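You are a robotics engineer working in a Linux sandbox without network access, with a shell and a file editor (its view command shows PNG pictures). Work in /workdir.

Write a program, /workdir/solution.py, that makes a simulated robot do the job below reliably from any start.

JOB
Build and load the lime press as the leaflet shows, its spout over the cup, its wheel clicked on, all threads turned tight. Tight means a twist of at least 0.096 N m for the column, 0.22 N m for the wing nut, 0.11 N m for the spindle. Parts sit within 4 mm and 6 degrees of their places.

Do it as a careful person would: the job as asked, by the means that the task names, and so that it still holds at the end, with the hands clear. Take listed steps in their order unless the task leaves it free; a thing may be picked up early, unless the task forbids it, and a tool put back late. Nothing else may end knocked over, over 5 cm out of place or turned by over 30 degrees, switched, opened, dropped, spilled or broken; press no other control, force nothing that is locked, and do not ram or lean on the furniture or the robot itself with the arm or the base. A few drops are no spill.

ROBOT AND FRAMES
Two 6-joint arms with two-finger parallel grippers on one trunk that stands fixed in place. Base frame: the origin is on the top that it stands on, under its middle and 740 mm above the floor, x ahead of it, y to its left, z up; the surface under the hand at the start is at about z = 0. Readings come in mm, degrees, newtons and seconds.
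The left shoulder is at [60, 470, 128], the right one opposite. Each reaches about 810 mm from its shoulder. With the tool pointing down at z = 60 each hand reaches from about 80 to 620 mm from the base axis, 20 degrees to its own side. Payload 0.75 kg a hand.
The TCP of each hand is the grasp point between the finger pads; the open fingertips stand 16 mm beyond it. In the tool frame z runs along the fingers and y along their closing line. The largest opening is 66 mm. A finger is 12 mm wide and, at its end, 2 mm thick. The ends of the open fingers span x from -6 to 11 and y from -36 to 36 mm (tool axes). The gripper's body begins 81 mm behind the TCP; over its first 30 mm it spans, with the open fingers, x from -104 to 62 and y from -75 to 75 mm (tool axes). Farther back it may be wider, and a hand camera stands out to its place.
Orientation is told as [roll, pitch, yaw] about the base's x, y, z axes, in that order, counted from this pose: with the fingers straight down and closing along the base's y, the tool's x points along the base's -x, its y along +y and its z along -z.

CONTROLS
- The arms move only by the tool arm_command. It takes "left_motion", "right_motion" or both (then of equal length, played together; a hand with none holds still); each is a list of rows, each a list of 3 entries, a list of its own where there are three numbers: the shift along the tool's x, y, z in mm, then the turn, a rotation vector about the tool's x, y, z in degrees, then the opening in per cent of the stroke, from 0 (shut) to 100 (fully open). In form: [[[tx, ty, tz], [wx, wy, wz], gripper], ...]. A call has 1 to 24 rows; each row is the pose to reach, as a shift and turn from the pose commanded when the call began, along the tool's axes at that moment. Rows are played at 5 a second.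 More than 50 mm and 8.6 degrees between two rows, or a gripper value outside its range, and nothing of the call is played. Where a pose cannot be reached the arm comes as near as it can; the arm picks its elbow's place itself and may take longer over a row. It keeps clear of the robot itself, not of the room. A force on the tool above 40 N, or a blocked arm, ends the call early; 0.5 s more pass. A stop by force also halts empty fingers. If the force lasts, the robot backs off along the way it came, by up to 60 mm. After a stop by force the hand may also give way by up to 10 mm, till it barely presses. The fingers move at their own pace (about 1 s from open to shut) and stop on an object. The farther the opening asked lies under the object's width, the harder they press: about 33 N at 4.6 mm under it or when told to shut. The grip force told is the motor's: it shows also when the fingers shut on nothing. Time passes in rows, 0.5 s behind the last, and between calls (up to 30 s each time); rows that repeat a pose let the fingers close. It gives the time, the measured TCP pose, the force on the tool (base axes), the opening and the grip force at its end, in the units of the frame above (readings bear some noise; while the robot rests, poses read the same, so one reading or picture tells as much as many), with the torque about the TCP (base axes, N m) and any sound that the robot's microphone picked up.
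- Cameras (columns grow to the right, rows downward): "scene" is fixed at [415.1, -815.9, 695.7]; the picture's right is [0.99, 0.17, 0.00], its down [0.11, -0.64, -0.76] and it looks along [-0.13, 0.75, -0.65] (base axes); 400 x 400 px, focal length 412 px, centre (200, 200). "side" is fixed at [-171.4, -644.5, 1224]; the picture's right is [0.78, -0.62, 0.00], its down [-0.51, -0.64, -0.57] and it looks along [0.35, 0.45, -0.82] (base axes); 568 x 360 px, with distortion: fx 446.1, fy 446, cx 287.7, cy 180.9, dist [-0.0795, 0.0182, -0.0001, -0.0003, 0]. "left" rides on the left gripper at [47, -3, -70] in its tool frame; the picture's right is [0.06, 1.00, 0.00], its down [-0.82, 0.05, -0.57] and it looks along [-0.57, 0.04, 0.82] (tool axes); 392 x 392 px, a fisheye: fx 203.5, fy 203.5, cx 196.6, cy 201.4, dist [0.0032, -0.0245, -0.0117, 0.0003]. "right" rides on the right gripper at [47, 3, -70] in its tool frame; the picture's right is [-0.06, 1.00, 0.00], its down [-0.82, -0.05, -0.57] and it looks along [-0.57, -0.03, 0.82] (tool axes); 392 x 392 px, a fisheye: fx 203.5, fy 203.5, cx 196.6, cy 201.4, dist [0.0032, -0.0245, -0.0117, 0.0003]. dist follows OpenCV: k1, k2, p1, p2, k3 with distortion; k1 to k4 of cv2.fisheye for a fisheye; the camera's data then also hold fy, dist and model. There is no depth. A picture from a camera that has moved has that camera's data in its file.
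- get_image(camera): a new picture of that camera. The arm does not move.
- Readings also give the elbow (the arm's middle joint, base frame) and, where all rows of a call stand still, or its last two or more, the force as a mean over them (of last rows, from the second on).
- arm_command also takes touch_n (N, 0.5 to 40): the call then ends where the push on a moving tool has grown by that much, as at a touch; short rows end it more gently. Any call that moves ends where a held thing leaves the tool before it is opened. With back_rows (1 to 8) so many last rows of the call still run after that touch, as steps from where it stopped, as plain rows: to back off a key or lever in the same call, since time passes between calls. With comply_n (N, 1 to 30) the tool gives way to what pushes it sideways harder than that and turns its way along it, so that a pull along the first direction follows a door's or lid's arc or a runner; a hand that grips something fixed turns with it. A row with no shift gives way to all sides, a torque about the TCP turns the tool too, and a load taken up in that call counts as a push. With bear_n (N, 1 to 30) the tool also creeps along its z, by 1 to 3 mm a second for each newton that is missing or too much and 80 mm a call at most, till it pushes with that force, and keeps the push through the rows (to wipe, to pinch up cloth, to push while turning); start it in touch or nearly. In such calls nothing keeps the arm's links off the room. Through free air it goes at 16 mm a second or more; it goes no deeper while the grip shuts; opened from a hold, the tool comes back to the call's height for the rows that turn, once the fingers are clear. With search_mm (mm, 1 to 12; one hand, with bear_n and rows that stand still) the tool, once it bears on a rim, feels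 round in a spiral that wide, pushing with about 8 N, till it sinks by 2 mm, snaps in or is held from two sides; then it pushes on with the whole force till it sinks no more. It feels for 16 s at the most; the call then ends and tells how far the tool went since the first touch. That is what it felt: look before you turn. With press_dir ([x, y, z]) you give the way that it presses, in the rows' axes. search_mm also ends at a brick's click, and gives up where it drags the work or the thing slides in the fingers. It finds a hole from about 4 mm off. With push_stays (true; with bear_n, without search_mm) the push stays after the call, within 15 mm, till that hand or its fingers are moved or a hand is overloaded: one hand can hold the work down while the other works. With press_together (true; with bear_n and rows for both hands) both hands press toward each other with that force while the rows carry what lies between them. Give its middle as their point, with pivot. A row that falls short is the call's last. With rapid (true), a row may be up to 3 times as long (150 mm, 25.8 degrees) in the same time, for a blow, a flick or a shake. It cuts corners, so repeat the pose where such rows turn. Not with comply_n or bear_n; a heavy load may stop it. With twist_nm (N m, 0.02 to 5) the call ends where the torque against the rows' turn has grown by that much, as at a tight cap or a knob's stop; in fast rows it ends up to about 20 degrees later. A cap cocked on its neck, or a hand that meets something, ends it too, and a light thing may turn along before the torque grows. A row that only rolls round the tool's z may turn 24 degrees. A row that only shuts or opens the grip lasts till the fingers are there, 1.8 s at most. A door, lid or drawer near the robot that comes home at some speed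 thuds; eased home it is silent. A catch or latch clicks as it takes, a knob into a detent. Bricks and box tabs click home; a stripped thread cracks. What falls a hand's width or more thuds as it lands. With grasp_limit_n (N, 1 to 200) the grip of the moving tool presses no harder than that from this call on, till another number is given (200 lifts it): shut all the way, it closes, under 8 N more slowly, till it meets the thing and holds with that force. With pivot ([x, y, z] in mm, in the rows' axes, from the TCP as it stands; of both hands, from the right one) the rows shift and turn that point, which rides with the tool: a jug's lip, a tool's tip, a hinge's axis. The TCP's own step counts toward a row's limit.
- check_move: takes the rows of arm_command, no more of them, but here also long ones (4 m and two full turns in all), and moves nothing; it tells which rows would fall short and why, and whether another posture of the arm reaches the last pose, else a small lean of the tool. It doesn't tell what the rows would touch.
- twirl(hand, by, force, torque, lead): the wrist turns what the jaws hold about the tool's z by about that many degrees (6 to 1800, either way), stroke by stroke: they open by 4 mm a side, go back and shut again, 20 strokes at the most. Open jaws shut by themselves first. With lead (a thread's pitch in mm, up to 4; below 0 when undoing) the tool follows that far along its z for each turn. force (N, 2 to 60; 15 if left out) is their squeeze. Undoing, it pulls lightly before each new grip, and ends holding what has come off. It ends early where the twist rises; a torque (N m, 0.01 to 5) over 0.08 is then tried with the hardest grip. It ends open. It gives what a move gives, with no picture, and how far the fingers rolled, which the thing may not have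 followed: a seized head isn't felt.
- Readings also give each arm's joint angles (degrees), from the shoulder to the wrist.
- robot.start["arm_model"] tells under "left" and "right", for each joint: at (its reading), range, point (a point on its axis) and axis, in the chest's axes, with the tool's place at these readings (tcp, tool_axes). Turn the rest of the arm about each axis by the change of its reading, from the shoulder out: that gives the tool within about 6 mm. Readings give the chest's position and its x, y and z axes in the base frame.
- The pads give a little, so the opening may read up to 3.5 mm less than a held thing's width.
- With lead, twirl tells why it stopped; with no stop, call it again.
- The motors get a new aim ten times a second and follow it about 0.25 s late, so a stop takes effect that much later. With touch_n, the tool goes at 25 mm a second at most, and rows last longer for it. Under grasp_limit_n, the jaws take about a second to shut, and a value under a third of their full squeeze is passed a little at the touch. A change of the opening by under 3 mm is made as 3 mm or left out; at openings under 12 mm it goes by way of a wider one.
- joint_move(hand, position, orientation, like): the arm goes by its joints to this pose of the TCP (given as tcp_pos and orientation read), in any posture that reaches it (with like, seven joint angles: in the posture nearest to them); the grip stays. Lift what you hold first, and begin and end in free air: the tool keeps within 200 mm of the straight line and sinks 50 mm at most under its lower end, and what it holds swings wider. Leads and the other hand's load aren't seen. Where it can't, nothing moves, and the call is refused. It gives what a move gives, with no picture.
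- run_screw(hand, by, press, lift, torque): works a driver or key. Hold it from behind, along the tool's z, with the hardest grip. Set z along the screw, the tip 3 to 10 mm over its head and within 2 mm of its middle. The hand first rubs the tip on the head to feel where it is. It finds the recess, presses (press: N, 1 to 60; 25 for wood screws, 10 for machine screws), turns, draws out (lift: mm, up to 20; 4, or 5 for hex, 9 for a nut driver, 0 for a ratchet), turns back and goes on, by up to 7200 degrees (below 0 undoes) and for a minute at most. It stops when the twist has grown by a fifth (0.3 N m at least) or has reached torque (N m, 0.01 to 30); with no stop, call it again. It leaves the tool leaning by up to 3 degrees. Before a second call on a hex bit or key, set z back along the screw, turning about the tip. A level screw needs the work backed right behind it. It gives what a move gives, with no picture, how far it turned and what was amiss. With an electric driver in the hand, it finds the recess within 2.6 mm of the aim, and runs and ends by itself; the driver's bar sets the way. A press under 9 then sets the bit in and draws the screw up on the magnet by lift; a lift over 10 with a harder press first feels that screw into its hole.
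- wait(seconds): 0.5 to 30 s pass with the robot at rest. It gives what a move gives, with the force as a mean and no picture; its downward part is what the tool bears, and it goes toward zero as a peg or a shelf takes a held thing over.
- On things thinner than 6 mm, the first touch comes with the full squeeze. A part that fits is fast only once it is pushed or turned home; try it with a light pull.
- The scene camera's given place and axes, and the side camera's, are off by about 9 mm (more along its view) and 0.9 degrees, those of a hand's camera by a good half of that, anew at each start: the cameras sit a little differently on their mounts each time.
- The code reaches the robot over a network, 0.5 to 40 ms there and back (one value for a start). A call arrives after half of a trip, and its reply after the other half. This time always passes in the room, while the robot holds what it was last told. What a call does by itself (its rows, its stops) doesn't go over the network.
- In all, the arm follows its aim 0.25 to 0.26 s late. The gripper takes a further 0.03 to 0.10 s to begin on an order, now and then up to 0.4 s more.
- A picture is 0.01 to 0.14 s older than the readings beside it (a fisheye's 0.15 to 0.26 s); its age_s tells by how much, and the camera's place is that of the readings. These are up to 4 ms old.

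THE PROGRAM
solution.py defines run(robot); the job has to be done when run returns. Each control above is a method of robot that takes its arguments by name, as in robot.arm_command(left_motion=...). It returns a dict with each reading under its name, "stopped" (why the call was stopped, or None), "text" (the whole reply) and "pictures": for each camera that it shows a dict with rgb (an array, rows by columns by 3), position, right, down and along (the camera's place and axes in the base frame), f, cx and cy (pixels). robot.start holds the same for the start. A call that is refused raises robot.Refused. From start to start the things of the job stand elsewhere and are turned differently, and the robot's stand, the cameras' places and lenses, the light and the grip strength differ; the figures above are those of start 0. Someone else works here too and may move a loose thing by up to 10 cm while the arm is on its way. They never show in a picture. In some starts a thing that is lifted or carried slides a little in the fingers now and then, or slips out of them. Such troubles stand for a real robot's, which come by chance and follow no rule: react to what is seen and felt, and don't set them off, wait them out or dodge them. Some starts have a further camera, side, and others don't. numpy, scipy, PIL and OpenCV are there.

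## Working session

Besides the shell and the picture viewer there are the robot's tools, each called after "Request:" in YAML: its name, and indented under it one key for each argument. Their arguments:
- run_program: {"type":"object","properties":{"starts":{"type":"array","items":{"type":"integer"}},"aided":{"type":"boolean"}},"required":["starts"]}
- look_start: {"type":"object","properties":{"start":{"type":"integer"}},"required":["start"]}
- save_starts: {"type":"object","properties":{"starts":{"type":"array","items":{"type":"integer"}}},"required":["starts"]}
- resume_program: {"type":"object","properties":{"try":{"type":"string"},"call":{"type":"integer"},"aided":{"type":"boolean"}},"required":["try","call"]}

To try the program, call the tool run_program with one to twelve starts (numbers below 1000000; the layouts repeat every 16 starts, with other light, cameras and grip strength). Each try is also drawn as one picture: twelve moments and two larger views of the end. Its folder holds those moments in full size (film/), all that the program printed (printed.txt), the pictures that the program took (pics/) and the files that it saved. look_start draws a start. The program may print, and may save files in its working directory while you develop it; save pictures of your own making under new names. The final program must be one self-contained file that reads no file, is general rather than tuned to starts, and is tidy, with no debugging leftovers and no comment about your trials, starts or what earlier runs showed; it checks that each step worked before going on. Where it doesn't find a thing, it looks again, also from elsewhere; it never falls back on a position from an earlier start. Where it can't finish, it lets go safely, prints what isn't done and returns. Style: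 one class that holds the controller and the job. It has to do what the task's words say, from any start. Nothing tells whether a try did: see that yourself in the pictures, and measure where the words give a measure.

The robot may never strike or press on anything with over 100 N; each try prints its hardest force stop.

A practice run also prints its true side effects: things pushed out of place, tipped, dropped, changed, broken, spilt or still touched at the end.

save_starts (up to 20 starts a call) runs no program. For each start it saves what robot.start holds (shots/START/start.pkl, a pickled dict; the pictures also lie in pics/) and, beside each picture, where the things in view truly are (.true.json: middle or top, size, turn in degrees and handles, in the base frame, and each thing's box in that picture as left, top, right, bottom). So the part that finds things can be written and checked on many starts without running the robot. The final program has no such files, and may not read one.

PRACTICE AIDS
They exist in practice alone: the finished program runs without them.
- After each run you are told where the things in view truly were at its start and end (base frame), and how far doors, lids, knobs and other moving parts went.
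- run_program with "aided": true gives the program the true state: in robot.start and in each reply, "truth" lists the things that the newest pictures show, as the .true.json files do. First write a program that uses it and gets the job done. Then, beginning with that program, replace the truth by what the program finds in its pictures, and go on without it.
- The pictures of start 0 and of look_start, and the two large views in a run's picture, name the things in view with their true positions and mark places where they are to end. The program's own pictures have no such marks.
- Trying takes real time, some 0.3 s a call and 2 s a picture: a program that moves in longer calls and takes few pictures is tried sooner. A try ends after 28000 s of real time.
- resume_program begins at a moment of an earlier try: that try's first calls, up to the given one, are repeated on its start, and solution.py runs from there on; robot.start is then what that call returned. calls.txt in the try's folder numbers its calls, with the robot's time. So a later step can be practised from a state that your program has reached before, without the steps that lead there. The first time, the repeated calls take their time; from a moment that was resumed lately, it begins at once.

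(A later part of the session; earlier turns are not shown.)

```bash
cd /workdir; cat src/c_parts.py src/d_search.py
```

```text
# ---------------------------------------------------------------- the parts (origin under the middle)

def shape(*solids, rims=(), hollow=None, cue=None, mark=None, period=0, lies=None, rests=()):
    """hollow: radius, floor and top of a well. cue: the material that shows on the solid mark (or on all).

    period: the turn about z after which it looks the same, 0 if round. lies: its tilt when on its side.
    rests: for bright steel, the tilts and heights of its middle at which it can lie on the table and the boards.
    """
    height, solids[0].hollow = max(body.high[2] for body in solids), hollow
    return Data(solids=solids, rims=rims, hollow=hollow, cue=cue, marks=[mark] if mark else solids, period=period,
                lies=lies, rests=rests, height=height, middle=Z * height / 2)


def wing(side):
    rim = ((7.5, 1), (13.3, 3.2), (19.5, 11.5), (18.6, 17.8), (15.2, 20.6), (10.5, 18), (7.3, 10))
    return solid([[side * x, y, z] for x, z in rim for y in (-1.6, 1.6)])


PLATE_TOP, RING_AT, PRESS_AT, STUD_SPAN, STUD_TOP = 18.0, -45.1, 22.9, 70.0, 34.0
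PEDESTAL = cylinder(30, PLATE_TOP, 60, (PRESS_AT, 0))
STUDS = [cylinder(3.7, PLATE_TOP, STUD_TOP, (PRESS_AT, side * STUD_SPAN)) for side in (1, -1)]
PLATE = box((-76.6, 76.6), (-99.1, 99.1), (10.6, PLATE_TOP))
BASE = shape(box((-78, 78), (-100, 100), (0, PLATE_TOP)), PEDESTAL, cylinder(27, PLATE_TOP, 25, (RING_AT, 0)), *STUDS)
LEAFLET = shape(solid([[x, y, z] for x, z in ((182, 0), (332, 260), (420, 0), (420, 260)) for y in (-232, 228)]))
BLOCK_HOLE = np.array([101.0, -60.0, 41.0])
BLOCK = shape(box((-19.4, 19.4), (-19.4, 19.4), (-31, 0)),
              rims=[circle(6.3, 0), circle(27.4, 0, count=4) @ turn(Z * 45)])
TRAY = shape(box((-135, 135), (-120, 120), (0, 10)), solid(BLOCK.solids[0].corners + BLOCK_HOLE),
             *(box((8, 52), (y - 4, y + 4), (10, 22)) for y in (-45, 45)),
             *(cylinder(4, 10, 25, (x, 88)) for x in (-95, -35)), cue="tray")
TABLE = box((-900, 900), (-900, 900), (-50, 0))
COLUMN_PLACES = np.array([[100.0, 85.0, 10.0], [100.0, 25.0, 10.0]])
BOARD = shape(box((-135, 135), (-120, 120), (0, 10)), cue="white")

SHAPES = {
    "cup": shape(cylinder(21.9, 0, 36), rims=[circle(21.9, 36), circle(18.9, 36)], cue="blue", mark=cylinder(21, 20, 36)),
    "pan": shape(cylinder(41.9, 8.3, 27), cylinder(33, 0, 8.3), box((38, 59.5), (-6.2, 6.2), (11, 18.6)),
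                 rims=[circle(41.5, 27)], hollow=(41.1, 11.2, 27), cue="grey", period=360),
    "disc": shape(cylinder(25.3, 1.5, 8), rims=[circle(4.6, 8)], cue="black"),
    "basket": shape(cylinder(29.2, 0, 62), rims=[circle(28.8, 62)], hollow=(27.6, 0, 62), cue="grey",
                    mark=cylinder(29, 45, 62)),
    "lime": shape(cylinder(22.6, 0, 12), rims=[circle(20.7, 12)], cue="green"),
    "plunger": shape(cylinder(25.3, 0.5, 10), cylinder(8.7, 10, 56), rims=[circle(8.7, 56)], cue="wood",
                     mark=cylinder(25, 6, 14)),
    "column": shape(cylinder(9.6, 0, 138.5), cylinder(3.9, 138.5, 167), rims=[circle(9.6, 138.5)], cue="steel",
                    mark=cylinder(9.6, 136, 144), lies=90, rests=((90, 9.6), (90, 19.6), (85, 15), (95, 15))),
    "crossbar": shape(box((-88, 88), (-15, 15), (0, 12)), cylinder(11.9, 12, 18), cue="red", period=180,
                      rims=[circle(6.7, 18), *(circle(4.4, 12, (x, 0)) for x in (-STUD_SPAN, STUD_SPAN))]),
    "washer": shape(cylinder(11, 0, 3), rims=[circle(4.85, 3)], cue="steel"),
    "nut": shape(cylinder(7.8, 0, 9.6), wing(1), wing(-1), cue="brass", period=180, lies=90),
    "spindle": shape(cylinder(5.8, 0, 50), cylinder(14, 50, 66), cylinder(5.6, 66, 78), cue="steel", lies=81,
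                     rests=((81, 12), (81, 22), (69, 19), (93.5, 15.3))),
    "wheel": shape(solid(circle(28, 0), circle(28, 17), circle(26.3, 20), circle(22, 22)), cue="black"),
}


PAD = np.array([3.0, 0.0, 16.5])
ANY_SPIN, LEANS, STEEP_LEANS = range(0, 360, 15), (0, 10, -10, 20, -20, 30, -30, 38, 46), (48, 56, 64, 75, 90, -48, -56, -64)


def grips(point, width, depth, squeeze=200, spins=ANY_SPIN, leans=LEANS, gap=16, cost=0, side=0, low=False):
    """Tool poses in a part's axes that hold it at a point, with the fingertips reaching depth beyond it.

    With a side of 90 or -90 the fingers close along the part's own axis. A low grip needs the tips on the floor.
    """
    return [Data(tool=pose(point - axes @ (PAD - Z * depth), axes), point=point, lean=lean, width=width, squeeze=squeeze,
                 depth=depth, low=low, opening=min(OPEN, width + gap), cost=cost + 0.25 * abs(lean))
            for spin in spins for lean in leans for axes in [turn(X * side) @ tool_axes(spin, lean)]]


GRIPS = {
    "cup": grips(Z * 27, 43.8, 11, squeeze=9),
    "pan": [grip for at in range(50, 320, 20)
            for grip in grips(turn(Z * at) @ [41.2, 0, 22], 1.6, 6, spins=(at + 90, at - 90), leans=LEANS[:7], gap=20)],
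    "disc": grips(Z * 5.5, 50.6, 4, gap=12, leans=LEANS[:8]),
    "basket": grips(Z * 50, 58.4, 11, squeeze=20),
    "lime": grips(Z * 9, 45.2, 4, squeeze=5, leans=LEANS[:8]),
    "plunger": grips(Z * 49, 17.4, 8),
    "column": grips(Z * 126, 19.2, 13, leans=LEANS + STEEP_LEANS[:5]),
    "crossbar": grips(Z * 6.5, 30, 6, spins=(0, 180)),
    "washer": grips(Z * 1.5, 22, 3.5, low=True),
    "nut": (grips(Z * 5.5, 15.6, 4, spins=(0, 180))
            + grips(Z * 13, 39, 4.5, spins=(90, 270), leans=LEANS + STEEP_LEANS + (-75, -90), gap=12)
            + grips(Z * 13.5, 38, 9.5, spins=(75, 105, 255, 285), leans=STEEP_LEANS + (-75, -90), gap=12, cost=8, low=True)
            + [grip for side in (90, -90) for depth in (4.5, -1)
               for grip in grips(Z * 4.8, 9.6, depth, spins=(0, 180), leans=range(-45, 46, 15), gap=12, cost=10 - 2 * depth, side=side)]),
    "spindle": grips(Z * 58, 28, 8, leans=LEANS + STEEP_LEANS) + grips(Z * 38, 11.6, 4, leans=(64, 75, 90), gap=12, cost=40),
    "wheel": grips(Z * 12, 56, 8),
}


def base_edges(eye):
    """The edges at which the base's red falls off: round the plate, at the ring and at the studs."""
    plate = line_edges(hull(PLATE.corners, eye), PLATE.centre, eye, spacing=0.018)
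    pieces = [plate[(np.abs(plate[:, 0, 0]) < 68) | (np.abs(plate[:, 0, 1]) < 90)]]
    out = circle(1, 0)
    along, near = np.cross(Z, out), out @ (eye - X * RING_AT) > 25
    for radius, side in ((24.0, -1), (26.7, 1)):
        points = X * RING_AT + out * radius + Z * (PLATE_TOP + 7.3 * (near == (side < 0)))[:, None]
        pieces.append(np.stack([points, points + 0.3 * along, points + 0.3 * side * out], 1))
    for stud in STUDS:
        edges = line_edges(hull(stud.corners, eye), stud.centre, eye)
        pieces.append(np.stack([edges[:, 0], edges[:, 1], 2 * edges[:, 0] - edges[:, 2]], 1))
    edges = np.vstack(pieces)
    return edges[~hidden(edges[:, 0], eye, PEDESTAL)]


# ---------------------------------------------------------------- room that the hand needs

def lattice(xs, ys, zs, spacing=16):
    axes = [np.linspace(low, high, int((high - low) / spacing) + 2) for low, high in (xs, ys, zs)]
    points = np.array(list(itertools.product(*axes)))
    return points[((points == points.min(0)) | (points == points.max(0))).any(1)]


HAND_POINTS = np.vstack([lattice((-42, 24), (-76, 76), (-110, -76)), lattice((-104, -42), (-24, 24), (-145, -84)),
                         lattice((30, 62), (-12, 12), (-96, -70)), lattice((-30, 30), (-30, 30), (-200, -125), 25)])
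FINGER_POINTS = np.vstack([lattice((back, front), (0, thick), (z, z + 0.01), 10)[::2] for z, back, front, thick in (
    (16.5, -1, 9, 2), (8, -4, 10, 4), (0, -7, 11, 7), (-12, -14, 12, 11), (-25, -22, 14, 14), (-40, -31, 17, 17),
    (-56, -40, 20, 19))])


def finger_points(width):
    right = FINGER_POINTS + Y * width / 2
    return np.vstack([right, right * [1, -1, 1]])


def surface_points(solids):
    points = []
    for body in solids:
        corners = body.corners[::max(1, len(body.corners) // 20)]
        for edge in ConvexHull(corners).simplices[:, :2]:
            a, b = corners[edge]
            points.append(np.linspace(a, b, int(norm(a - b) / 14) + 2))
    return np.unique(np.round(np.vstack(points), 1), axis=0)


def distance_to(obstacles, points):
    """The least distance of the points from any of these (frame, solids), at most 60 mm."""
    least = 60.0
    for frame, solids in obstacles:
        local = (points - frame[:3, 3]) @ frame[:3, :3]
        for body in solids:
            near = local[((local > body.low - least) & (local < body.high + least)).all(1)]
            if len(near):
                gaps = (near @ body.faces[:, :3].T + body.faces[:, 3]).max(1)
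                if body.hollow:
                    radius, floor, _ = body.hollow
                    gaps = np.maximum(gaps, np.minimum(radius - np.hypot(*near[:, :2].T), near[:, 2] - floor))
                least = min(least, gaps.min())
            if least < 0:
                return least
    return least


def distance_to_link(points, a, b):
    along = np.clip((points - a) @ (b - a) / norm(b - a) ** 2, 0, 1)
    return np.linalg.norm(points - a - along[:, None] * (b - a), axis=1).min()


def site(on, position, entry, step=2.0, release=0.0, yaw=0, sink=3.0, push=9.0):
    """A seat on a part (or on the base), entered at the height entry; the hand lets go at the height release.

    The hand aims up to push past the entry. The load is in when it has sunk by sink; else it is tried a step aside.
    """
    return Data(on=on, at=pose(position, turn(Z * yaw)), entry=entry, step=step, release=release, sink=sink, push=push)


# How a threaded part is held (height on it, depth of the fingertips, width, opening, squeeze), its thread
# (pitch, most strokes), the rise of torque that tells its end and the torque, over the wrist's friction, that is tight.
THREADS = {
    "column": Data(height=126, depth=13, width=19.2, opening=31, squeeze=16, pitch=1.25, strokes=16, notice=0.06, tight=0.12),
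    "nut": Data(height=6, depth=3, width=15.6, opening=50, squeeze=200, pitch=1.25, strokes=22, notice=0.07, tight=0.31),
    "spindle": Data(height=58, depth=7, width=28, opening=40, squeeze=14, pitch=5, strokes=18, notice=0.08, tight=0.19),
}


# ---------------------------------------------------------------- finding parts in pictures

def ramp(values, low, high):
    return np.clip((values - low) / (high - low), 0, 1)


def white_of(views):
    """The colour of a white-grey surface in a camera's pictures, from its least warm bright pixels."""
    colours = np.log(np.vstack([view.rgb[view.blocked == 0] for view in views]) + 4.0)
    level = np.percentile(colours[:, 1], 75)
    colours = colours[(colours[:, 1] > np.median(colours[:, 1])) & (colours.max(1) < np.log(250))]
    warmth = colours[:, 0] - colours[:, 2]
    white = np.median(colours[warmth <= np.percentile(warmth, 8)], 0)
    return np.clip(white - white[1], [-0.08, 0, -0.2], [0.13, 0, 0.05]) + level


def cue_image(view, cue):
    """How much each pixel looks like a material."""
    logs = np.log(cv2.GaussianBlur(view.rgb.astype(np.float32), (0, 0), 0.6) + 4) - view.arm.white.astype(np.float32)
    light = logs[..., 1]
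    red, blue = logs[..., 0] - light, logs[..., 2] - light
    neutral = ramp(red - blue, 0.4, 0.24) * ramp(blue - red, 0.4, 0.25)
    brown = ramp(red - blue, 0.3, 0.45) * ramp(red + blue, 0.25, 0.15) * ramp(red, 0.05, 0.15)
    return dict(blue=ramp(blue - red, 0.2, 0.45), green=ramp(red, 0.06, -0.03) * ramp(blue, -0.2, -0.45),
                red=ramp(red + blue, 0.2, 0.45), brass=ramp(blue + 0.3 * red, -0.38, -0.6) * ramp(red, -0.02, 0.05),
                black=neutral * ramp(light, -0.55, -0.9), steel=neutral * ramp(light, -1.5, -1.1),
                grey=neutral * ramp(light, -0.05, -0.3) * ramp(light, -1.5, -1.1),
                white=neutral * ramp(light, -0.4, -0.15), wood=brown * ramp(light, 0.0, -0.2) * ramp(red + blue, -0.04, -0.1),
                tray=brown * ramp(red + blue, -0.09, -0.04) * ramp(light, -0.05, -0.25))[cue]


GRID_STEP = 2.0
GRID = np.stack(np.meshgrid(np.arange(40, 640, GRID_STEP), np.arange(-600, 600, GRID_STEP), indexing="ij"), -1)


def plan_view(views, cue, height, window=np.s_[:]):
    """A cue on a level plane, as all views together show it, and how well each place is seen."""
    points = np.dstack([GRID[window], np.full(GRID[window].shape[:2], float(height))])
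    total, seen = 0.0, 0.0
    for view in views:
        pixels, ray = project(view, points), view.camera[:3, 3] - points
        distance = np.linalg.norm(ray, axis=2)
        weight = (sample(view.blocked, pixels, 1) == 0) * ramp(ray[..., 2] / distance, 0.4, 1) ** 2 * (300 / distance) ** 2
        total, seen = total + weight * sample(cue_image(view, cue), pixels), seen + weight
    return (total / (seen + 1e-3)).astype(np.float32), seen


def clear_sight(points, eye, obstacles):
    """Whether each point can be seen from the eye past these (frame, solids)."""
    clear = np.ones(len(points), bool)
    for frame, solids in obstacles:
        local, start = (points - frame[:3, 3]) @ frame[:3, :3], (eye - frame[:3, 3]) @ frame[:3, :3]
        low, high = np.minimum(local.min(0, initial=1e4), start), np.maximum(local.max(0, initial=-1e4), start)
        for body in solids:
            if (body.high > low).all() and (body.low < high).all():
                past = ~hidden(local + 2 * unit(start - local), start, body)
                if body.hollow:
                    radius, floor, top = body.hollow
                    at_top = local + (start - local) * ((top - local[:, 2]) / (start[2] - local[:, 2]))[:, None]
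                    past |= (np.hypot(*at_top[:, :2].T) < radius) & (np.hypot(*local[:, :2].T) < radius) & (local[:, 2] > floor - 3)
                clear &= past
    return clear


def fit_part(form, guess, views, doubt, reaches, wobble=0.12, hiding=()):
    """Lays a shape on its edges in the views. doubt: how far the guess may be off (shift and turn)."""
    middle, gleams = place(guess, form.middle), form.rests and abs(guess[2, 2]) < 0.5
    hiding = [(inverse(guess) @ frame, solids) for frame, solids in hiding]

    def frame_of(x):
        return moved(swung(guess, middle, x[3:6]), x[:3])

    def frames_of(x):
        frame = frame_of(x)
        return [pose(rotation=turn([*x[6 + 2 * index:][:2], 0])) @ inverse(view.camera) @ frame
                for index, view in enumerate(views)]

    def edges(eye):
        found = gleam(form, eye, guess[2, :3]) if gleams else outline(form, eye)
        clear = clear_sight(found[:, 0], eye, hiding)
        return found[clear] if clear.any() else found

    sights = [Data(lens=view.lens, image=grey_image(view.rgb) if gleams else view.image, blocked=view.blocked, edges=edges)
              for view in views]
    information = np.eye(6 + 2 * len(views)) / (wobble if len(views) > 1 else 0.01) ** 2
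    information[:6, :6] = np.diag(np.asarray(doubt, float) ** -2) if np.ndim(doubt) == 1 else np.linalg.inv(doubt)
    result = fit(sights, frames_of, information, reaches)
    result.frame, result.doubt = frame_of(result.x), np.linalg.inv(result.information)[:6, :6]
    return result


def edges_met(view, field, edges, shifts):
    """How well edge samples, moved by each of the shifts, meet the edges of a view."""
    along = unit(project(view, edges[:, 1]) - project(view, edges[:, 0]))
    direction = np.c_[along[:, 1] ** 2 - along[:, 0] ** 2, -2 * along[:, 0] * along[:, 1]]
    return (sample(field, project(view, edges[:, 0] + shifts[:, None])) * direction).sum((1, 2))


def best_shifts(form, guesses, views, span, hiding=(), count=3):
    """The frames near the guesses at which a shape's outline meets most edges; span is the range in x, y, z."""
    axes = [np.arange(-(half // 1.5), half // 1.5 + 1) * 1.5 for half in span]
    shifts = np.array(list(itertools.product(*axes)))
    scores = np.zeros((len(guesses), len(shifts)))
    for view in views:
        eye, field = view.camera[:3, 3], edge_field(view.image) * (view.blocked == 0)[..., None]
        for guess, score in zip(guesses, scores):
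            edges = place(guess, outline(form, place(inverse(guess), eye), spacing=0.016))
            edges = edges[clear_sight(edges[:, 0], eye, hiding)]
            score += edges_met(view, field, edges, shifts) / (len(edges) + 20)
    found = []
    for _ in range(count):
        guess, shift = np.unravel_index(scores.argmax(), scores.shape)
        found.append(moved(guesses[guess], shifts[shift]))
        scores[guess, np.linalg.norm(shifts - shifts[shift], axis=1) < 3.5] = -np.inf
    return found


def refit(form, guesses, views, span, tilt, hiding=(), wobble=0.12):
    """The best fit of a shape near any of the guesses; tilt is how far these may be turned out of level."""
    doubt = (2, 2, min(2.0, span[2] + 0.5), tilt, tilt, 6)
    fits = [fit_part(form, frame, views, doubt, (4, 2.5, 2) if tilt < 2 else (6, 4, 2.5, 2), wobble, hiding)
            for frame in best_shifts(form, guesses, views, span, hiding, 3 if len(guesses) == 1 else 6)]
    return max(fits, key=lambda result: result.support)


def aim_spout(form, frame, views, hiding=()):
    """Fits the pan anew after turning it so that its spout meets most edges."""
    guesses = [frame @ pose(rotation=turn(Z * yaw)) for yaw in np.arange(0, 360, 1.5)]
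    scores = np.zeros(len(guesses))
    for view in views:
        field = edge_field(view.image) * (view.blocked == 0)[..., None]
        for index, guess in enumerate(guesses):
            eye = place(inverse(guess), view.camera[:3, 3])
            edges = line_edges(hull(form.solids[2].corners, eye), form.solids[2].centre, eye, spacing=0.006)
            edges = place(guess, edges[~hidden(edges[:, 0], eye, form.solids[0])])
            scores[index] += edges_met(view, field, edges, np.zeros((1, 3)))[0]
    best = guesses[np.argmax(scores + 0.5 * (np.roll(scores, 1) + np.roll(scores, -1)))]
    return fit_part(form, best, views, (1, 1, 0.5, 0.3, 0.3, 2), (2.5, 2), hiding=hiding)


def lying_steel(form, frame, views, floors, hiding=(), span=13.5, yaws=range(0, 360, 8)):
    """The pose of a steel part on its side, found by its grey bands; floors are what it may lie on."""
    fields = [slope_field(grey_image(view.rgb)) * (view.blocked == 0)[..., None] for view in views]

    def match(guess, shifts):
        total = 0.0
        for view, field in zip(views, fields):
            eye = view.camera[:3, 3]
            edges = place(guess, gleam(form, place(inverse(guess), eye), guess[2, :3], 0.016))
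            edges = edges[clear_sight(edges[:, 0], eye, hiding)]
            at = project(view, edges)
            inward = unit(at[:, 1] - at[:, 0])[:, ::-1] * [1, -1]
            inward *= np.sign(((at[:, 2] - at[:, 0]) * inward).sum(1, keepdims=True))
            total += (sample(field, project(view, edges[:, 0] + shifts[:, None])) * inward).sum((1, 2)) / (len(edges) + 10)
        return total / len(views)

    steps = np.arange(-span, span + 1, 1.5)
    shifts, fits = np.array(list(itertools.product(steps, steps, [0]))), []
    for tilt, height in form.rests:
        middle = np.r_[place(frame, form.middle)[:2], height]
        guesses = [pose(middle - axes @ form.middle, axes) for yaw in yaws for axes in [turn(Z * yaw) @ turn(Y * tilt)]]
        scores = np.array([match(guess, shifts) for guess in guesses])
        guess, shift = np.unravel_index(scores.argmax(), scores.shape)
        result = fit_part(form, moved(guesses[guess], shifts[shift]), views, (2, 2, 0.7, 0.7, 0.7, 5), (4, 2.5, 2), hiding=hiding)
        points = place(result.frame, surface_points(form.solids))
        along = (points - result.frame[:3, 3]) @ result.frame[:3, 2] / form.height
        gaps = [abs(distance_to(floors, points[end])) for end in (along < 0.5, along > 0.5)]
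        result.support = match(result.frame, np.zeros((1, 3)))[0] - 0.15 - 0.1 * ramp(max(gaps), 2, 5)
        fits.append(result)
    return max(fits, key=lambda result: result.support)


def levelled(form, frame):
    return pose(place(frame, form.middle) - form.middle, turn(Z * heading(frame[:3, 0])))


def rest_near(form, frame, views, floors, hiding=(), span=9):
    """The pose in which a loose part rests, found anew round an earlier estimate."""
    middle, axis = place(frame, form.middle), frame[:3, 2]
    if abs(axis[2]) < 0.6 and form.rests:
        return lying_steel(form, frame, views, floors, hiding)
    if abs(axis[2]) < 0.6:
        rolls = (-16, 0, 16) if form.period else (0,)
        guesses = [swung(swung(frame, middle, axis * roll), middle, Z * yaw) for roll in rolls for yaw in range(0, 360, 15)]
        rough = best_shifts(form, guesses, views, (4.5, 4.5, 3), hiding, 4)
        return refit(form, rough + [frame], views, (span, span, 4.5), 6, hiding)
    if form.height > 100:
        return refit(form, [pose(middle - form.middle)], views, (span + 4, span + 4, 1.5), 0.4, hiding)
    level = levelled(form, frame)
    result = refit(form, [frame, level], views, (span, span, 6), 6, hiding)
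    if result.support < 0.6:
        tipped = [swung(level, middle, turn(Z * side) @ X * 15) for side in range(0, 360, 45)]
        result = max(result, refit(form, tipped, views, (span + 4, span + 4, 7.5), 6, hiding), key=lambda each: each.support)
    flat = refit(form, [levelled(form, result.frame)], views, (3, 3, 3), 0.4, hiding)
    if flat.support > 0.9 * result.support:
        result = flat
    return aim_spout(form, result.frame, views, hiding) if form.period == 360 else result


def colour_match(form, frame, views):
    """How much of a shape's own material the views show inside its outline."""
    values = []
    for view in views:
        inside = paint(np.zeros_like(view.blocked), view.lens, inverse(view.camera) @ frame, form.marks)
        values.append(cue_image(view, form.cue)[(inside > 0) & (view.blocked == 0)])
    values = np.hstack(values)
    return float(values.mean()) if len(values) else 0.0


def find_patch(views, cue, height, closing, free=lambda point: True):
    """The frame of the largest oblong of a material, with x along its long side."""
    window = np.s_[::2, ::2]
    patch = (plan_view(views, cue, height, window)[0] > 0.45).astype(np.uint8)
    patch = cv2.morphologyEx(patch, cv2.MORPH_OPEN, np.ones((3, 3), np.uint8))
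    patch = cv2.morphologyEx(patch, cv2.MORPH_CLOSE, np.ones((closing, closing), np.uint8))
    patch = cv2.morphologyEx(patch, cv2.MORPH_OPEN, np.ones((11, 11), np.uint8))
    count, labels = cv2.connectedComponents(patch)
    patches = [GRID[window][labels == label] for label in range(1, count)]
    patches = [points for points in patches if len(points) > 1000 and free(np.r_[points.mean(0), height])]
    if not patches:
        return None
    points = max(patches, key=len)
    centre, size, yaw = cv2.minAreaRect(points.astype(np.float32))
    return pose([*centre, 0], turn(Z * (yaw + 90 * (size[0] < size[1]))))


def resting(form, tilt):
    """The shape on a floor at height 0, its middle over the origin; when tilted its top points along x."""
    axes = turn(Y * tilt) @ turn(Z * 90 * (tilt % 180 > 0))
    low = min((body.corners @ axes[2]).min() for body in form.solids)
    return pose(-axes @ form.middle * [1, 1, 0] - Z * low, axes)


def laid(form, frame, point, yaw):
    """A frame turned to a yaw and set to rest on a level floor, its middle over the point."""
    lying, axes = abs(frame[2, 2]) < 0.6, frame[:3, :3]
    axes = turn(Z * (yaw - heading(axes[:, 2 if lying else 0]))) @ axes
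    axes = turn_onto(axes[:, 2], turn(Z * yaw) @ turn(Y * (form.lies if lying else 0)) @ Z) @ axes
    low = min((body.corners @ axes[2]).min() for body in form.solids)
    return pose(point - axes @ form.middle * [1, 1, 0] - Z * low, axes)


def likely_places(form, views, tilts, levels):
    """Poses at which the shape's material stands out from its surroundings, as (contrast, frame)."""
    found = []
    for tilt, floor in itertools.product(tilts, levels):
        rest = resting(form, tilt)
        marks = [place(rest, body.corners) for body in (form.solids if tilt else form.marks)]
        plan, seen = plan_view(views, form.cue, floor + np.vstack(marks)[:, 2].mean() + 2)
        period = 360 if tilt % 180 else form.period
        yaws = np.arange(0, period, 15) if period else [0]
        half = int(np.abs(np.vstack(marks)[:, :2]).max() / GRID_STEP) + 8
        scores = []
        for yaw in yaws:
            inside = np.zeros((2 * half + 1,) * 2, np.uint8)
            for mark in marks:
                cells = (mark @ turn(Z * yaw).T)[:, 1::-1] / GRID_STEP + half
                cv2.fillConvexPoly(inside, cv2.convexHull(np.round(cells * 4).astype(np.int32)), 1, shift=2)
            around = grown(inside, 5) - grown(inside, 1)
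            scores.append(cv2.filter2D(plan, -1, inside / inside.sum() - around / around.sum(), borderType=cv2.BORDER_REPLICATE))
        score = np.max(scores, 0) * (seen > 0.15)
        for _ in range(14):
            cell = np.unravel_index(score.argmax(), score.shape)
            if score[cell] > 0.1:
                yaw = yaws[np.argmax([each[cell] for each in scores])]
                found.append((score[cell], pose([*GRID[cell], floor], turn(Z * yaw)) @ rest))
            cv2.circle(score, (int(cell[1]), int(cell[0])), int(0.6 * half), 0, -1)
    return sorted(found, key=lambda entry: -entry[0])


def best_views(form, frame, views, count):
    """Those views that show most of a shape, and largest."""
    def worth(view):
        points = place(frame, np.vstack([body.corners for body in form.marks]))
        free = (sample(view.blocked, project(view, points), 1) == 0).mean()
        return free ** 2 / norm(points.mean(0) - view.camera[:3, 3]) if free > 0.4 else 0
    return [view for view in sorted(views, key=worth, reverse=True)[:count] if worth(view) > 0]


def sightings(form, views, tilts, levels, free, floors, known):
    """Likely poses of a shape at free places, the best match first; known things are left out of the views."""
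    masked = []
    for view in views:
        cover = np.zeros_like(view.blocked)
        for frame, solids in known:
            paint(cover, view.lens, inverse(view.camera) @ frame, solids)
        masked.append(Data(**{**vars(view), "blocked": view.blocked | grown(cover, 2)}))
    found = []
    places = [entry for entry in likely_places(form, masked, tilts, levels) if free(place(entry[1], form.middle))]
    for contrast, frame in places[:8]:
        showing = best_views(form, frame, masked, 3)
        if not showing:
            continue
        if form.rests and abs(frame[2, 2]) < 0.6:
            yaws = heading(frame[:3, 2]) + np.array([-10, 0, 10, 170, 180, 190])
            result = lying_steel(form, frame, showing, floors, span=15, yaws=yaws)
        else:
            result = refit(form, [frame], showing, (9, 9, 7.5), 2 if form.height > 100 else 7, wobble=0.25)
        if free(place(result.frame, form.middle)):
            found.append(Data(frame=result.frame, match=contrast + 1.5 * result.support, contrast=contrast, support=result.support))
    return sorted(found, key=lambda entry: -entry.match)
```

```bash
cd /workdir; cat src/m_motion.py src/n_sight.py
```

```text
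class Trouble(Exception):
    """A step has not come out as it should."""


ARM_DOUBT = np.array([1.2, 0.7, 0.7, 2, 2, 2, 4, 4, 5, 0.5, 0.5, 0.5])
POSTURE_DOUBT = 0.1
STOCK = ("crossbar", "column", "column", "cup", "lime", "lime", "plunger", "wheel", "disc", "pan", "basket", "nut", "nut",
         "washer", "washer", "spindle")


class LimePress:
    def __init__(self, robot):
        self.robot = robot
        self.reply = robot.start
        self.arms = {}
        for index, hand in enumerate(HANDS):
            picture = robot.start["pictures"][hand]
            left, _, right = np.linalg.svd(np.array([picture[key] for key in ("right", "down", "along")]).T)
            self.arms[hand] = Data(
                name=hand, side=1 - 2 * index, errors=slice(12 * index, 12 * index + 12),
                shoulder=np.round(robot.start["chest position"]) + robot.start["arm_model"][hand]["point"][1],
                lens=Data(f=picture["f"], centre=np.array([picture["cx"], picture["cy"]]), dist=picture["dist"]),
                mount=inverse(self.read_pose(hand)) @ pose(picture["position"], left @ right),
                play=np.zeros(6), white=None, local=np.zeros(6), opening=OPEN, load=None, hold=None, grip=None)
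        self.errors = np.zeros(27)
        self.doubt = np.diag(np.r_[ARM_DOUBT, ARM_DOUBT, 15, 15, 4] ** 2)
        self.base_guess = self.busy = None
        self.clicked = self.started = False
        self.boards, self.parts = {}, []

    # ------------------------------------------------------------ where the arms are

    def read_pose(self, hand):
        roll, pitch, yaw = self.reply[hand + "_orientation"]
        return pose(self.reply[hand + "_tcp_pos"], turn(Z * yaw) @ turn(Y * pitch) @ turn(X * roll) @ DOWN)

    def read_joints(self, arm):
        return joints_for(arm.shoulder, self.read_pose(arm.name))

    def offsets(self, arm):
        return self.errors[arm.errors][:6] + arm.local

    def joints(self, arm):
        return self.read_joints(arm) + self.offsets(arm)

    def tool(self, arm):
        return forward(arm.shoulder, self.joints(arm))

    def width(self, arm):
        return self.reply[arm.name + "_grip_width"]

    def base(self, errors=None):
        x, y, yaw = (self.errors if errors is None else errors)[24:]
        return nudged(self.base_guess, np.array([x, y, 0, 0, 0, yaw]))

    # ------------------------------------------------------------ moving

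    def send(self, arm, rows, **options):
        rows = [[row[:3, 3].tolist(), turn_vector(row[:3, :3]).tolist(), arm.opening / OPEN * 100] for row in rows]
        self.reply = self.robot.arm_command(**{arm.name + "_motion": rows}, **options)
        self.clicked |= any(sound in str(self.reply.get("heard")) for sound in ("snap", "click"))
        if arm.load and (self.width(arm) < arm.grip.width - 4.5 or "left the tool" in str(self.reply["stopped"])):
            self.lose(arm)
        return not self.reply["stopped"] and "out of reach" not in self.reply["text"]

    def lose(self, arm):
        """Notes that the load has fallen, somewhere under the hand."""
        part, middle = arm.load, place(self.tool(arm) @ arm.hold, arm.load.shape.middle)
        part.frame, part.fallen, part.lost = pose([*middle[:2], 5]), True, True
        arm.load = arm.hold = None
        arm.play = -sag(arm.shoulder, self.read_joints(arm))
        raise Trouble(f"the {part.kind} has slipped out of the fingers")

    def run_joints(self, arm, track, contact=False, **options):
        """Follows joint angles, leading each joint by its sag and by the play that friction causes."""
        last, play = self.read_joints(arm), arm.play
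        aims = [forward(arm.shoulder, last + sag(arm.shoulder, last) + play)]
        limit = 3 if options.get("rapid") else 1
        for q in np.array(track) - self.offsets(arm):
            play = play + (np.sign(q - last) * JOINT_PLAY - play) * ramp(np.abs(q - last), 0.015, 0.045)
            last, aim = q, q + sag(arm.shoulder, q) + play
            before = aims[-1]
            step = difference(forward(arm.shoulder, aim), before)
            count = int(max(norm(step[:3]) / 49, norm(step[3:]) / 8.4) / limit) + 1
            aims += [nudged(before, step * (index + 1) / count) for index in range(count)]
        for first in range(0, len(aims) - 1, 24):
            arrived = self.send(arm, [inverse(aims[first]) @ row for row in aims[first + 1:first + 25]], **options)
            if not arrived:
                break
        now = self.read_joints(arm)
        lead = aim - now - sag(arm.shoulder, now)
        if not arrived:
            arm.play = -sag(arm.shoulder, now) if self.reply["stopped"] else np.zeros(6)
        else:
            arm.play = lead if contact else np.clip(lead, -1.15 * JOINT_PLAY, 1.15 * JOINT_PLAY)
        return arrived

    def paced(self, arm, joints_at, pace, ease=True):
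        """Rows along a way, none longer than pace, the last ones shorter."""
        samples = [forward(arm.shoulder, joints_at(part)) for part in np.linspace(0, 1, 9)]
        steps = np.array([difference(b, a) for a, b in zip(samples, samples[1:])])
        count = 8 * max(np.linalg.norm(steps[:, :3], axis=1).max() / pace,
                        np.linalg.norm(steps[:, 3:], axis=1).max() / min(15.0, pace / 3))
        parts = list(np.linspace(0, 1, int(count) + 2)[1:])
        if ease:
            parts[-1:] = [1 - 0.4 / len(parts), 1 - 0.12 / len(parts), 1]
        return [joints_at(part) for part in parts]

    def slide(self, arm, goal, pace=20.0, **options):
        """Moves the tool on a straight line."""
        start = self.tool(arm)
        step = difference(goal, start)
        track = self.paced(arm, lambda part: joints_for(arm.shoulder, nudged(start, step * part)), pace)
        return self.run_joints(arm, track, **options)

    def grip(self, arm, width, **options):
        arm.opening = float(np.clip(width, 0, OPEN))
        self.send(arm, [np.eye(4)], **options)

    # ------------------------------------------------------------ finding a way

    def furniture(self):
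        """The boards and the base with the leaflet behind it, each as (frame, solids), its flat plate first."""
        found = [(board.frame, board.shape.solids) for board in self.boards.values()]
        return found + ([] if self.base_guess is None else [(self.base(), BASE.solids + LEAFLET.solids)])

    def placed(self, without=()):
        return [(part.frame, part.shape.solids) for part in self.parts
                if part.frame is not None and not any(part is other for other in without)]

    def obstacles(self, without=()):
        return self.furniture() + self.placed(without)

    def clearance(self, arm, q, obstacles, carried):
        """The room around the hand, the forearm and the carried points (tool axes) at these joint angles."""
        elbow, wrist, _, tool = arm_frames(arm.shoulder, q)
        points = place(tool, np.vstack([HAND_POINTS, carried]))
        forearm = np.linspace(wrist, elbow, 20) - Z * 32
        beside, above = np.linalg.norm(points[:, :2] - arm.shoulder[:2], axis=1) - 100, points[:, 2] - 80
        own = min(np.hypot(beside.clip(0), above.clip(0)).min() - 5, distance_to_link(points, arm.shoulder, elbow) - 35)
        return min(distance_to(obstacles, np.vstack([points, forearm])), points[:, 2].min(), own)

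    def allowed(self, arm, tool):
        """Asks the robot whether it lets the arm come so near to its own body."""
        if norm((tool[:3, 3] - arm.shoulder)[:2]) > 330:
            return True
        q = joints_for(arm.shoulder, tool) - self.offsets(arm)
        row = inverse(self.read_pose(arm.name)) @ forward(arm.shoulder, q + sag(arm.shoulder, q))
        rows = [[row[:3, 3].tolist(), turn_vector(row[:3, :3]).tolist(), 100]]
        return "no clear posture" not in self.robot.check_move(**{arm.name + "_motion": rows})["text"]

    def carried_points(self, arm):
        points = finger_points(self.width(arm))
        return np.vstack([points, place(arm.hold, surface_points(arm.load.shape.solids))]) if arm.load else points

    def travel(self, arm, goal, pace=48.0):
        """Takes the hand to a pose by the shortest of several arches that leaves room all round."""
        if self.busy not in (None, arm):
            self.park(self.busy)
        self.busy, arm.local = arm, np.zeros(6)
        obstacles, carried = self.obstacles([arm.load]), self.carried_points(arm)
        ends = self.joints(arm), joints_for(arm.shoulder, goal)
        frames = [forward(arm.shoulder, q) for q in ends]

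        def raised(frame, height, pull):
            inward = unit((arm.shoulder - frame[:3, 3]) * [1, 1, 0])
            pull = min(pull, max(0.0, norm((arm.shoulder - frame[:3, 3])[:2]) - 280))
            frame = moved(frame, Z * max(0.0, height - frame[2, 3]) + inward * pull)
            for _ in range(20):
                if norm(frame[:3, 3] - HAND_LENGTH * frame[:3, 2] - arm.shoulder) < 597:
                    break
                frame = moved(frame, inward * 8)
            return np.clip(joints_for(arm.shoulder, frame), *JOINT_LIMITS)

        def length(a, b):
            return max(norm(forward(arm.shoulder, a)[:3, 3] - forward(arm.shoulder, b)[:3, 3]),
                       2.5 * np.abs(a - b).max())

        wanted = [min(30.0, self.clearance(arm, q, obstacles, carried)) - 1.5 for q in ends]
        lowest = min(frame[2, 3] for frame in frames)
        routes = [list(ends)] + [[ends[0], *(raised(frame, height, pull) for frame in frames), ends[1]]
                                 for height in lowest + np.array([20, 50, 90, 130, 180, 240]) for pull in (0, 70, 160)]
        best, best_cost = None, np.inf
        for total, route in sorted(((sum(map(length, r, r[1:])), r) for r in routes), key=lambda entry: entry[0]):
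            cost, gone = total, 0.0
            for a, b in zip(route, route[1:]):
                span = length(a, b)
                count = int(span / 14) + 1
                for part in (np.arange(count) + 0.5) / count:
                    if cost >= best_cost:
                        break
                    at = gone + part * span
                    need = min(30.0, wanted[0] + 0.15 * at, wanted[1] + 0.15 * (total - at))
                    room = self.clearance(arm, a + part * (b - a), obstacles, carried)
                    cost += 0.5 * max(0.0, need - room) ** 2 + 3000 * (room < min(4.0, need))
                gone += span
            if cost < best_cost:
                best, best_cost = route, cost
        if best_cost > 3000:
            raise Trouble(f"the {arm.name} arm finds no free way")
        track = []
        for a, b in zip(best, best[1:]):
            if b is best[-1] or length(a, b) > 1:
                track += self.paced(arm, lambda part: a + part * (b - a), pace, ease=b is best[-1])
        if not self.run_joints(arm, track, rapid=True) and norm(self.tool(arm)[:3, 3] - goal[:3, 3]) > 12:
            raise Trouble(f"the {arm.name} arm has been stopped on its way")

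    def facing(self, arm, azimuth, radius, height, lean=0.0, roll=0.0):
        """A pose given from the arm's shoulder, with the azimuth counted towards the other arm."""
        yaw = -arm.side * azimuth
        position = arm.shoulder * [1, 1, 0] + turn(Z * yaw) @ [radius, 0, height]
        return pose(position, tool_axes(yaw + roll, lean))

    def park(self, arm):
        self.travel(arm, self.facing(arm, 10, 270, 230))
        self.busy = None

    # ------------------------------------------------------------ looking

    def look(self, arm):
        self.reply = self.robot.wait(seconds=0.5)
        rgb = self.robot.get_image(camera=arm.name)["pictures"][arm.name]["rgb"]
        view = Data(arm=arm, lens=arm.lens, rgb=rgb, image=colour_image(rgb), joints=self.read_joints(arm),
                    width=self.width(arm), local=arm.local)
        return self.aligned(view)

    def camera(self, view, errors, local):
        own = errors[view.arm.errors]
        return forward(view.arm.shoulder, view.joints + own[:6] + local) @ nudged(view.arm.mount, own[6:])

    def aligned(self, view):
        """Brings a view's camera pose and the mask of its own gripper up to date."""
        view.camera = self.camera(view, self.errors, view.local)
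        view.mount = nudged(view.arm.mount, self.errors[view.arm.errors][6:])
        view.blocked = grown(gripper_mask(view.lens, view.mount, view.width, view.rgb.shape[:2]), 3)
        return view

    def learn_mount(self, arm, views):
        """Finds how the camera sits on the gripper from the outlines of the fingers."""
        sights = [Data(lens=arm.lens, image=dark_image(view.rgb), blocked=0 * view.blocked,
                       edges=lambda eye, width=view.width: finger_edges(width)) for view in views]
        prior = np.diag(ARM_DOUBT[6:] ** -2)
        result = fit(sights, lambda x: [inverse(nudged(arm.mount, x))] * len(views), prior, (30, 20, 12, 6, 3, 2))
        if result.support > 0.4:
            own = slice(arm.errors.start + 6, arm.errors.stop)
            self.errors[own] = result.x
            self.doubt[own, own] = np.linalg.inv(result.information) + np.diag([0.2, 0.2, 0.5, 0.1, 0.1, 0.1]) ** 2

    def learn_from_base(self, view, reaches=(6, 4, 2.5), hiding=()):
        """Refines the errors of the arm and the place of the base from the base's edges in a view.

        Tells whether the base has been found, or None if too little of it shows.
        """
        blocked = self.aligned(view).blocked.copy()
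        for frame, solids in hiding:
            paint(blocked, view.lens, inverse(view.camera) @ frame, solids)
        information = np.eye(33) / POSTURE_DOUBT ** 2
        information[:27, :27] = np.linalg.inv(self.doubt)

        def frames_of(x):
            errors = self.errors + x[:27]
            return [inverse(self.camera(view, errors, x[27:])) @ self.base(errors)]

        sight = Data(lens=view.lens, image=red_image(view.rgb), blocked=grown(blocked, 3), edges=base_edges)
        result = fit([sight], frames_of, information, reaches)
        if result.count < 30 or result.support < 0.45:
            return False if result.count > 60 and result.support < 0.3 else None
        self.errors = self.errors + result.x[:27]
        self.doubt = np.linalg.inv(result.information)[:27, :27]
        view.local = result.x[27:]
        self.aligned(view)
        self.follow_base()
        return True

    def follow_base(self):
        for part in self.parts:
            if part.seat is not None:
                part.frame = self.base() @ part.seat

    def survey(self, arm, shift=0):
        """Views of the arm's half of the table."""
        views = []
        stops = ((48, 440, 8), (46, 290, 0), (14, 290, 0), (20, 440, 5))
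        for azimuth, radius, lean in stops:
            self.travel(arm, self.facing(arm, azimuth + shift, radius, 245, lean))
            views.append(self.look(arm))
        return views

    def look_round(self, shift):
        return [view for arm in self.arms.values() for view in self.survey(arm, shift)]

    def viewpoint(self, target, yaw, lean, distance):
        """The tool pose that shows a point at this distance from the camera, clear of the fingers."""
        axes = tool_axes(yaw, lean)
        return pose(target - axes @ ([47, 0, -70] + distance * unit([-0.3, 0, 1])), axes)

    def calibrate(self):
        """Looks the table over, finds the base and learns from it how far the arms' readings are off."""
        left, right = self.arms.values()
        views = []
        for arm in (left, right):
            own = self.survey(arm)
            self.learn_mount(arm, own)
            arm.white = white_of([self.aligned(view) for view in own])
            views += own
        self.place_base(views)
        for arm in (right, left):
            for roll, lean, distance in ((0, 12, 300), (55, 10, 280), (0, 30, 300)):
                views.append(self.view_base(arm, roll, lean, distance, 225))
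            self.park(arm)
        for view in views[:8]:
            self.learn_from_base(view, (10, 6, 4, 2.5))
        return [self.aligned(view) for view in views]

    def find_base_again(self, arm):
        """Looks at the base from farther off and, where it has been moved, takes up its new place."""
        views = []
        for roll in (0, 40, -40):
            views.append(self.view_base(arm, roll, 15, 330, 280))
            if views[-1].fitted:
                return
        before = self.base_guess, self.errors.copy(), self.doubt.copy()
        with contextlib.suppress(Trouble):
            self.place_base(views)
            if sum(bool(self.learn_from_base(view, (22, 14, 8, 5, 3, 2.5), self.in_view(None))) for view in views) > 1:
                return
        self.base_guess, self.errors, self.doubt = before
        self.follow_base()

    def place_base(self, views):
        """Takes a first guess of the base's place from its red plate."""
        patch = find_patch(views, "red", PLATE_TOP, 4)
        if patch is None:
            raise Trouble("the base is not to be seen")
        self.base_guess = pose(patch[:3, 3], turn(Z * wrap(heading(patch[:3, 1]), 180)))
        self.errors[24:], self.doubt[24:], self.doubt[:, 24:] = 0, 0, 0
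        self.doubt[24:, 24:] = np.diag([15, 15, 4]) ** 2

    def view_base(self, arm, roll, lean, distance, lowest):
        middle = place(self.base(), [0, 0, PLATE_TOP])
        azimuth = heading(middle - arm.shoulder)
        goal = self.viewpoint(middle, azimuth - arm.side * roll, lean, distance)
        goal = moved(goal, Z * max(0.0, lowest - goal[2, 3]))
        while reach_to_spare(arm.shoulder, goal) < 5 and norm((goal[:3, 3] - arm.shoulder)[:2]) > 350:
            goal = moved(goal, turn(Z * azimuth) @ X * -10)
        self.travel(arm, goal)
        view = self.look(arm)
        view.fitted = self.learn_from_base(view, (22, 14, 8, 5, 3, 2.5), self.in_view(None) if self.started else ())
        return view
```

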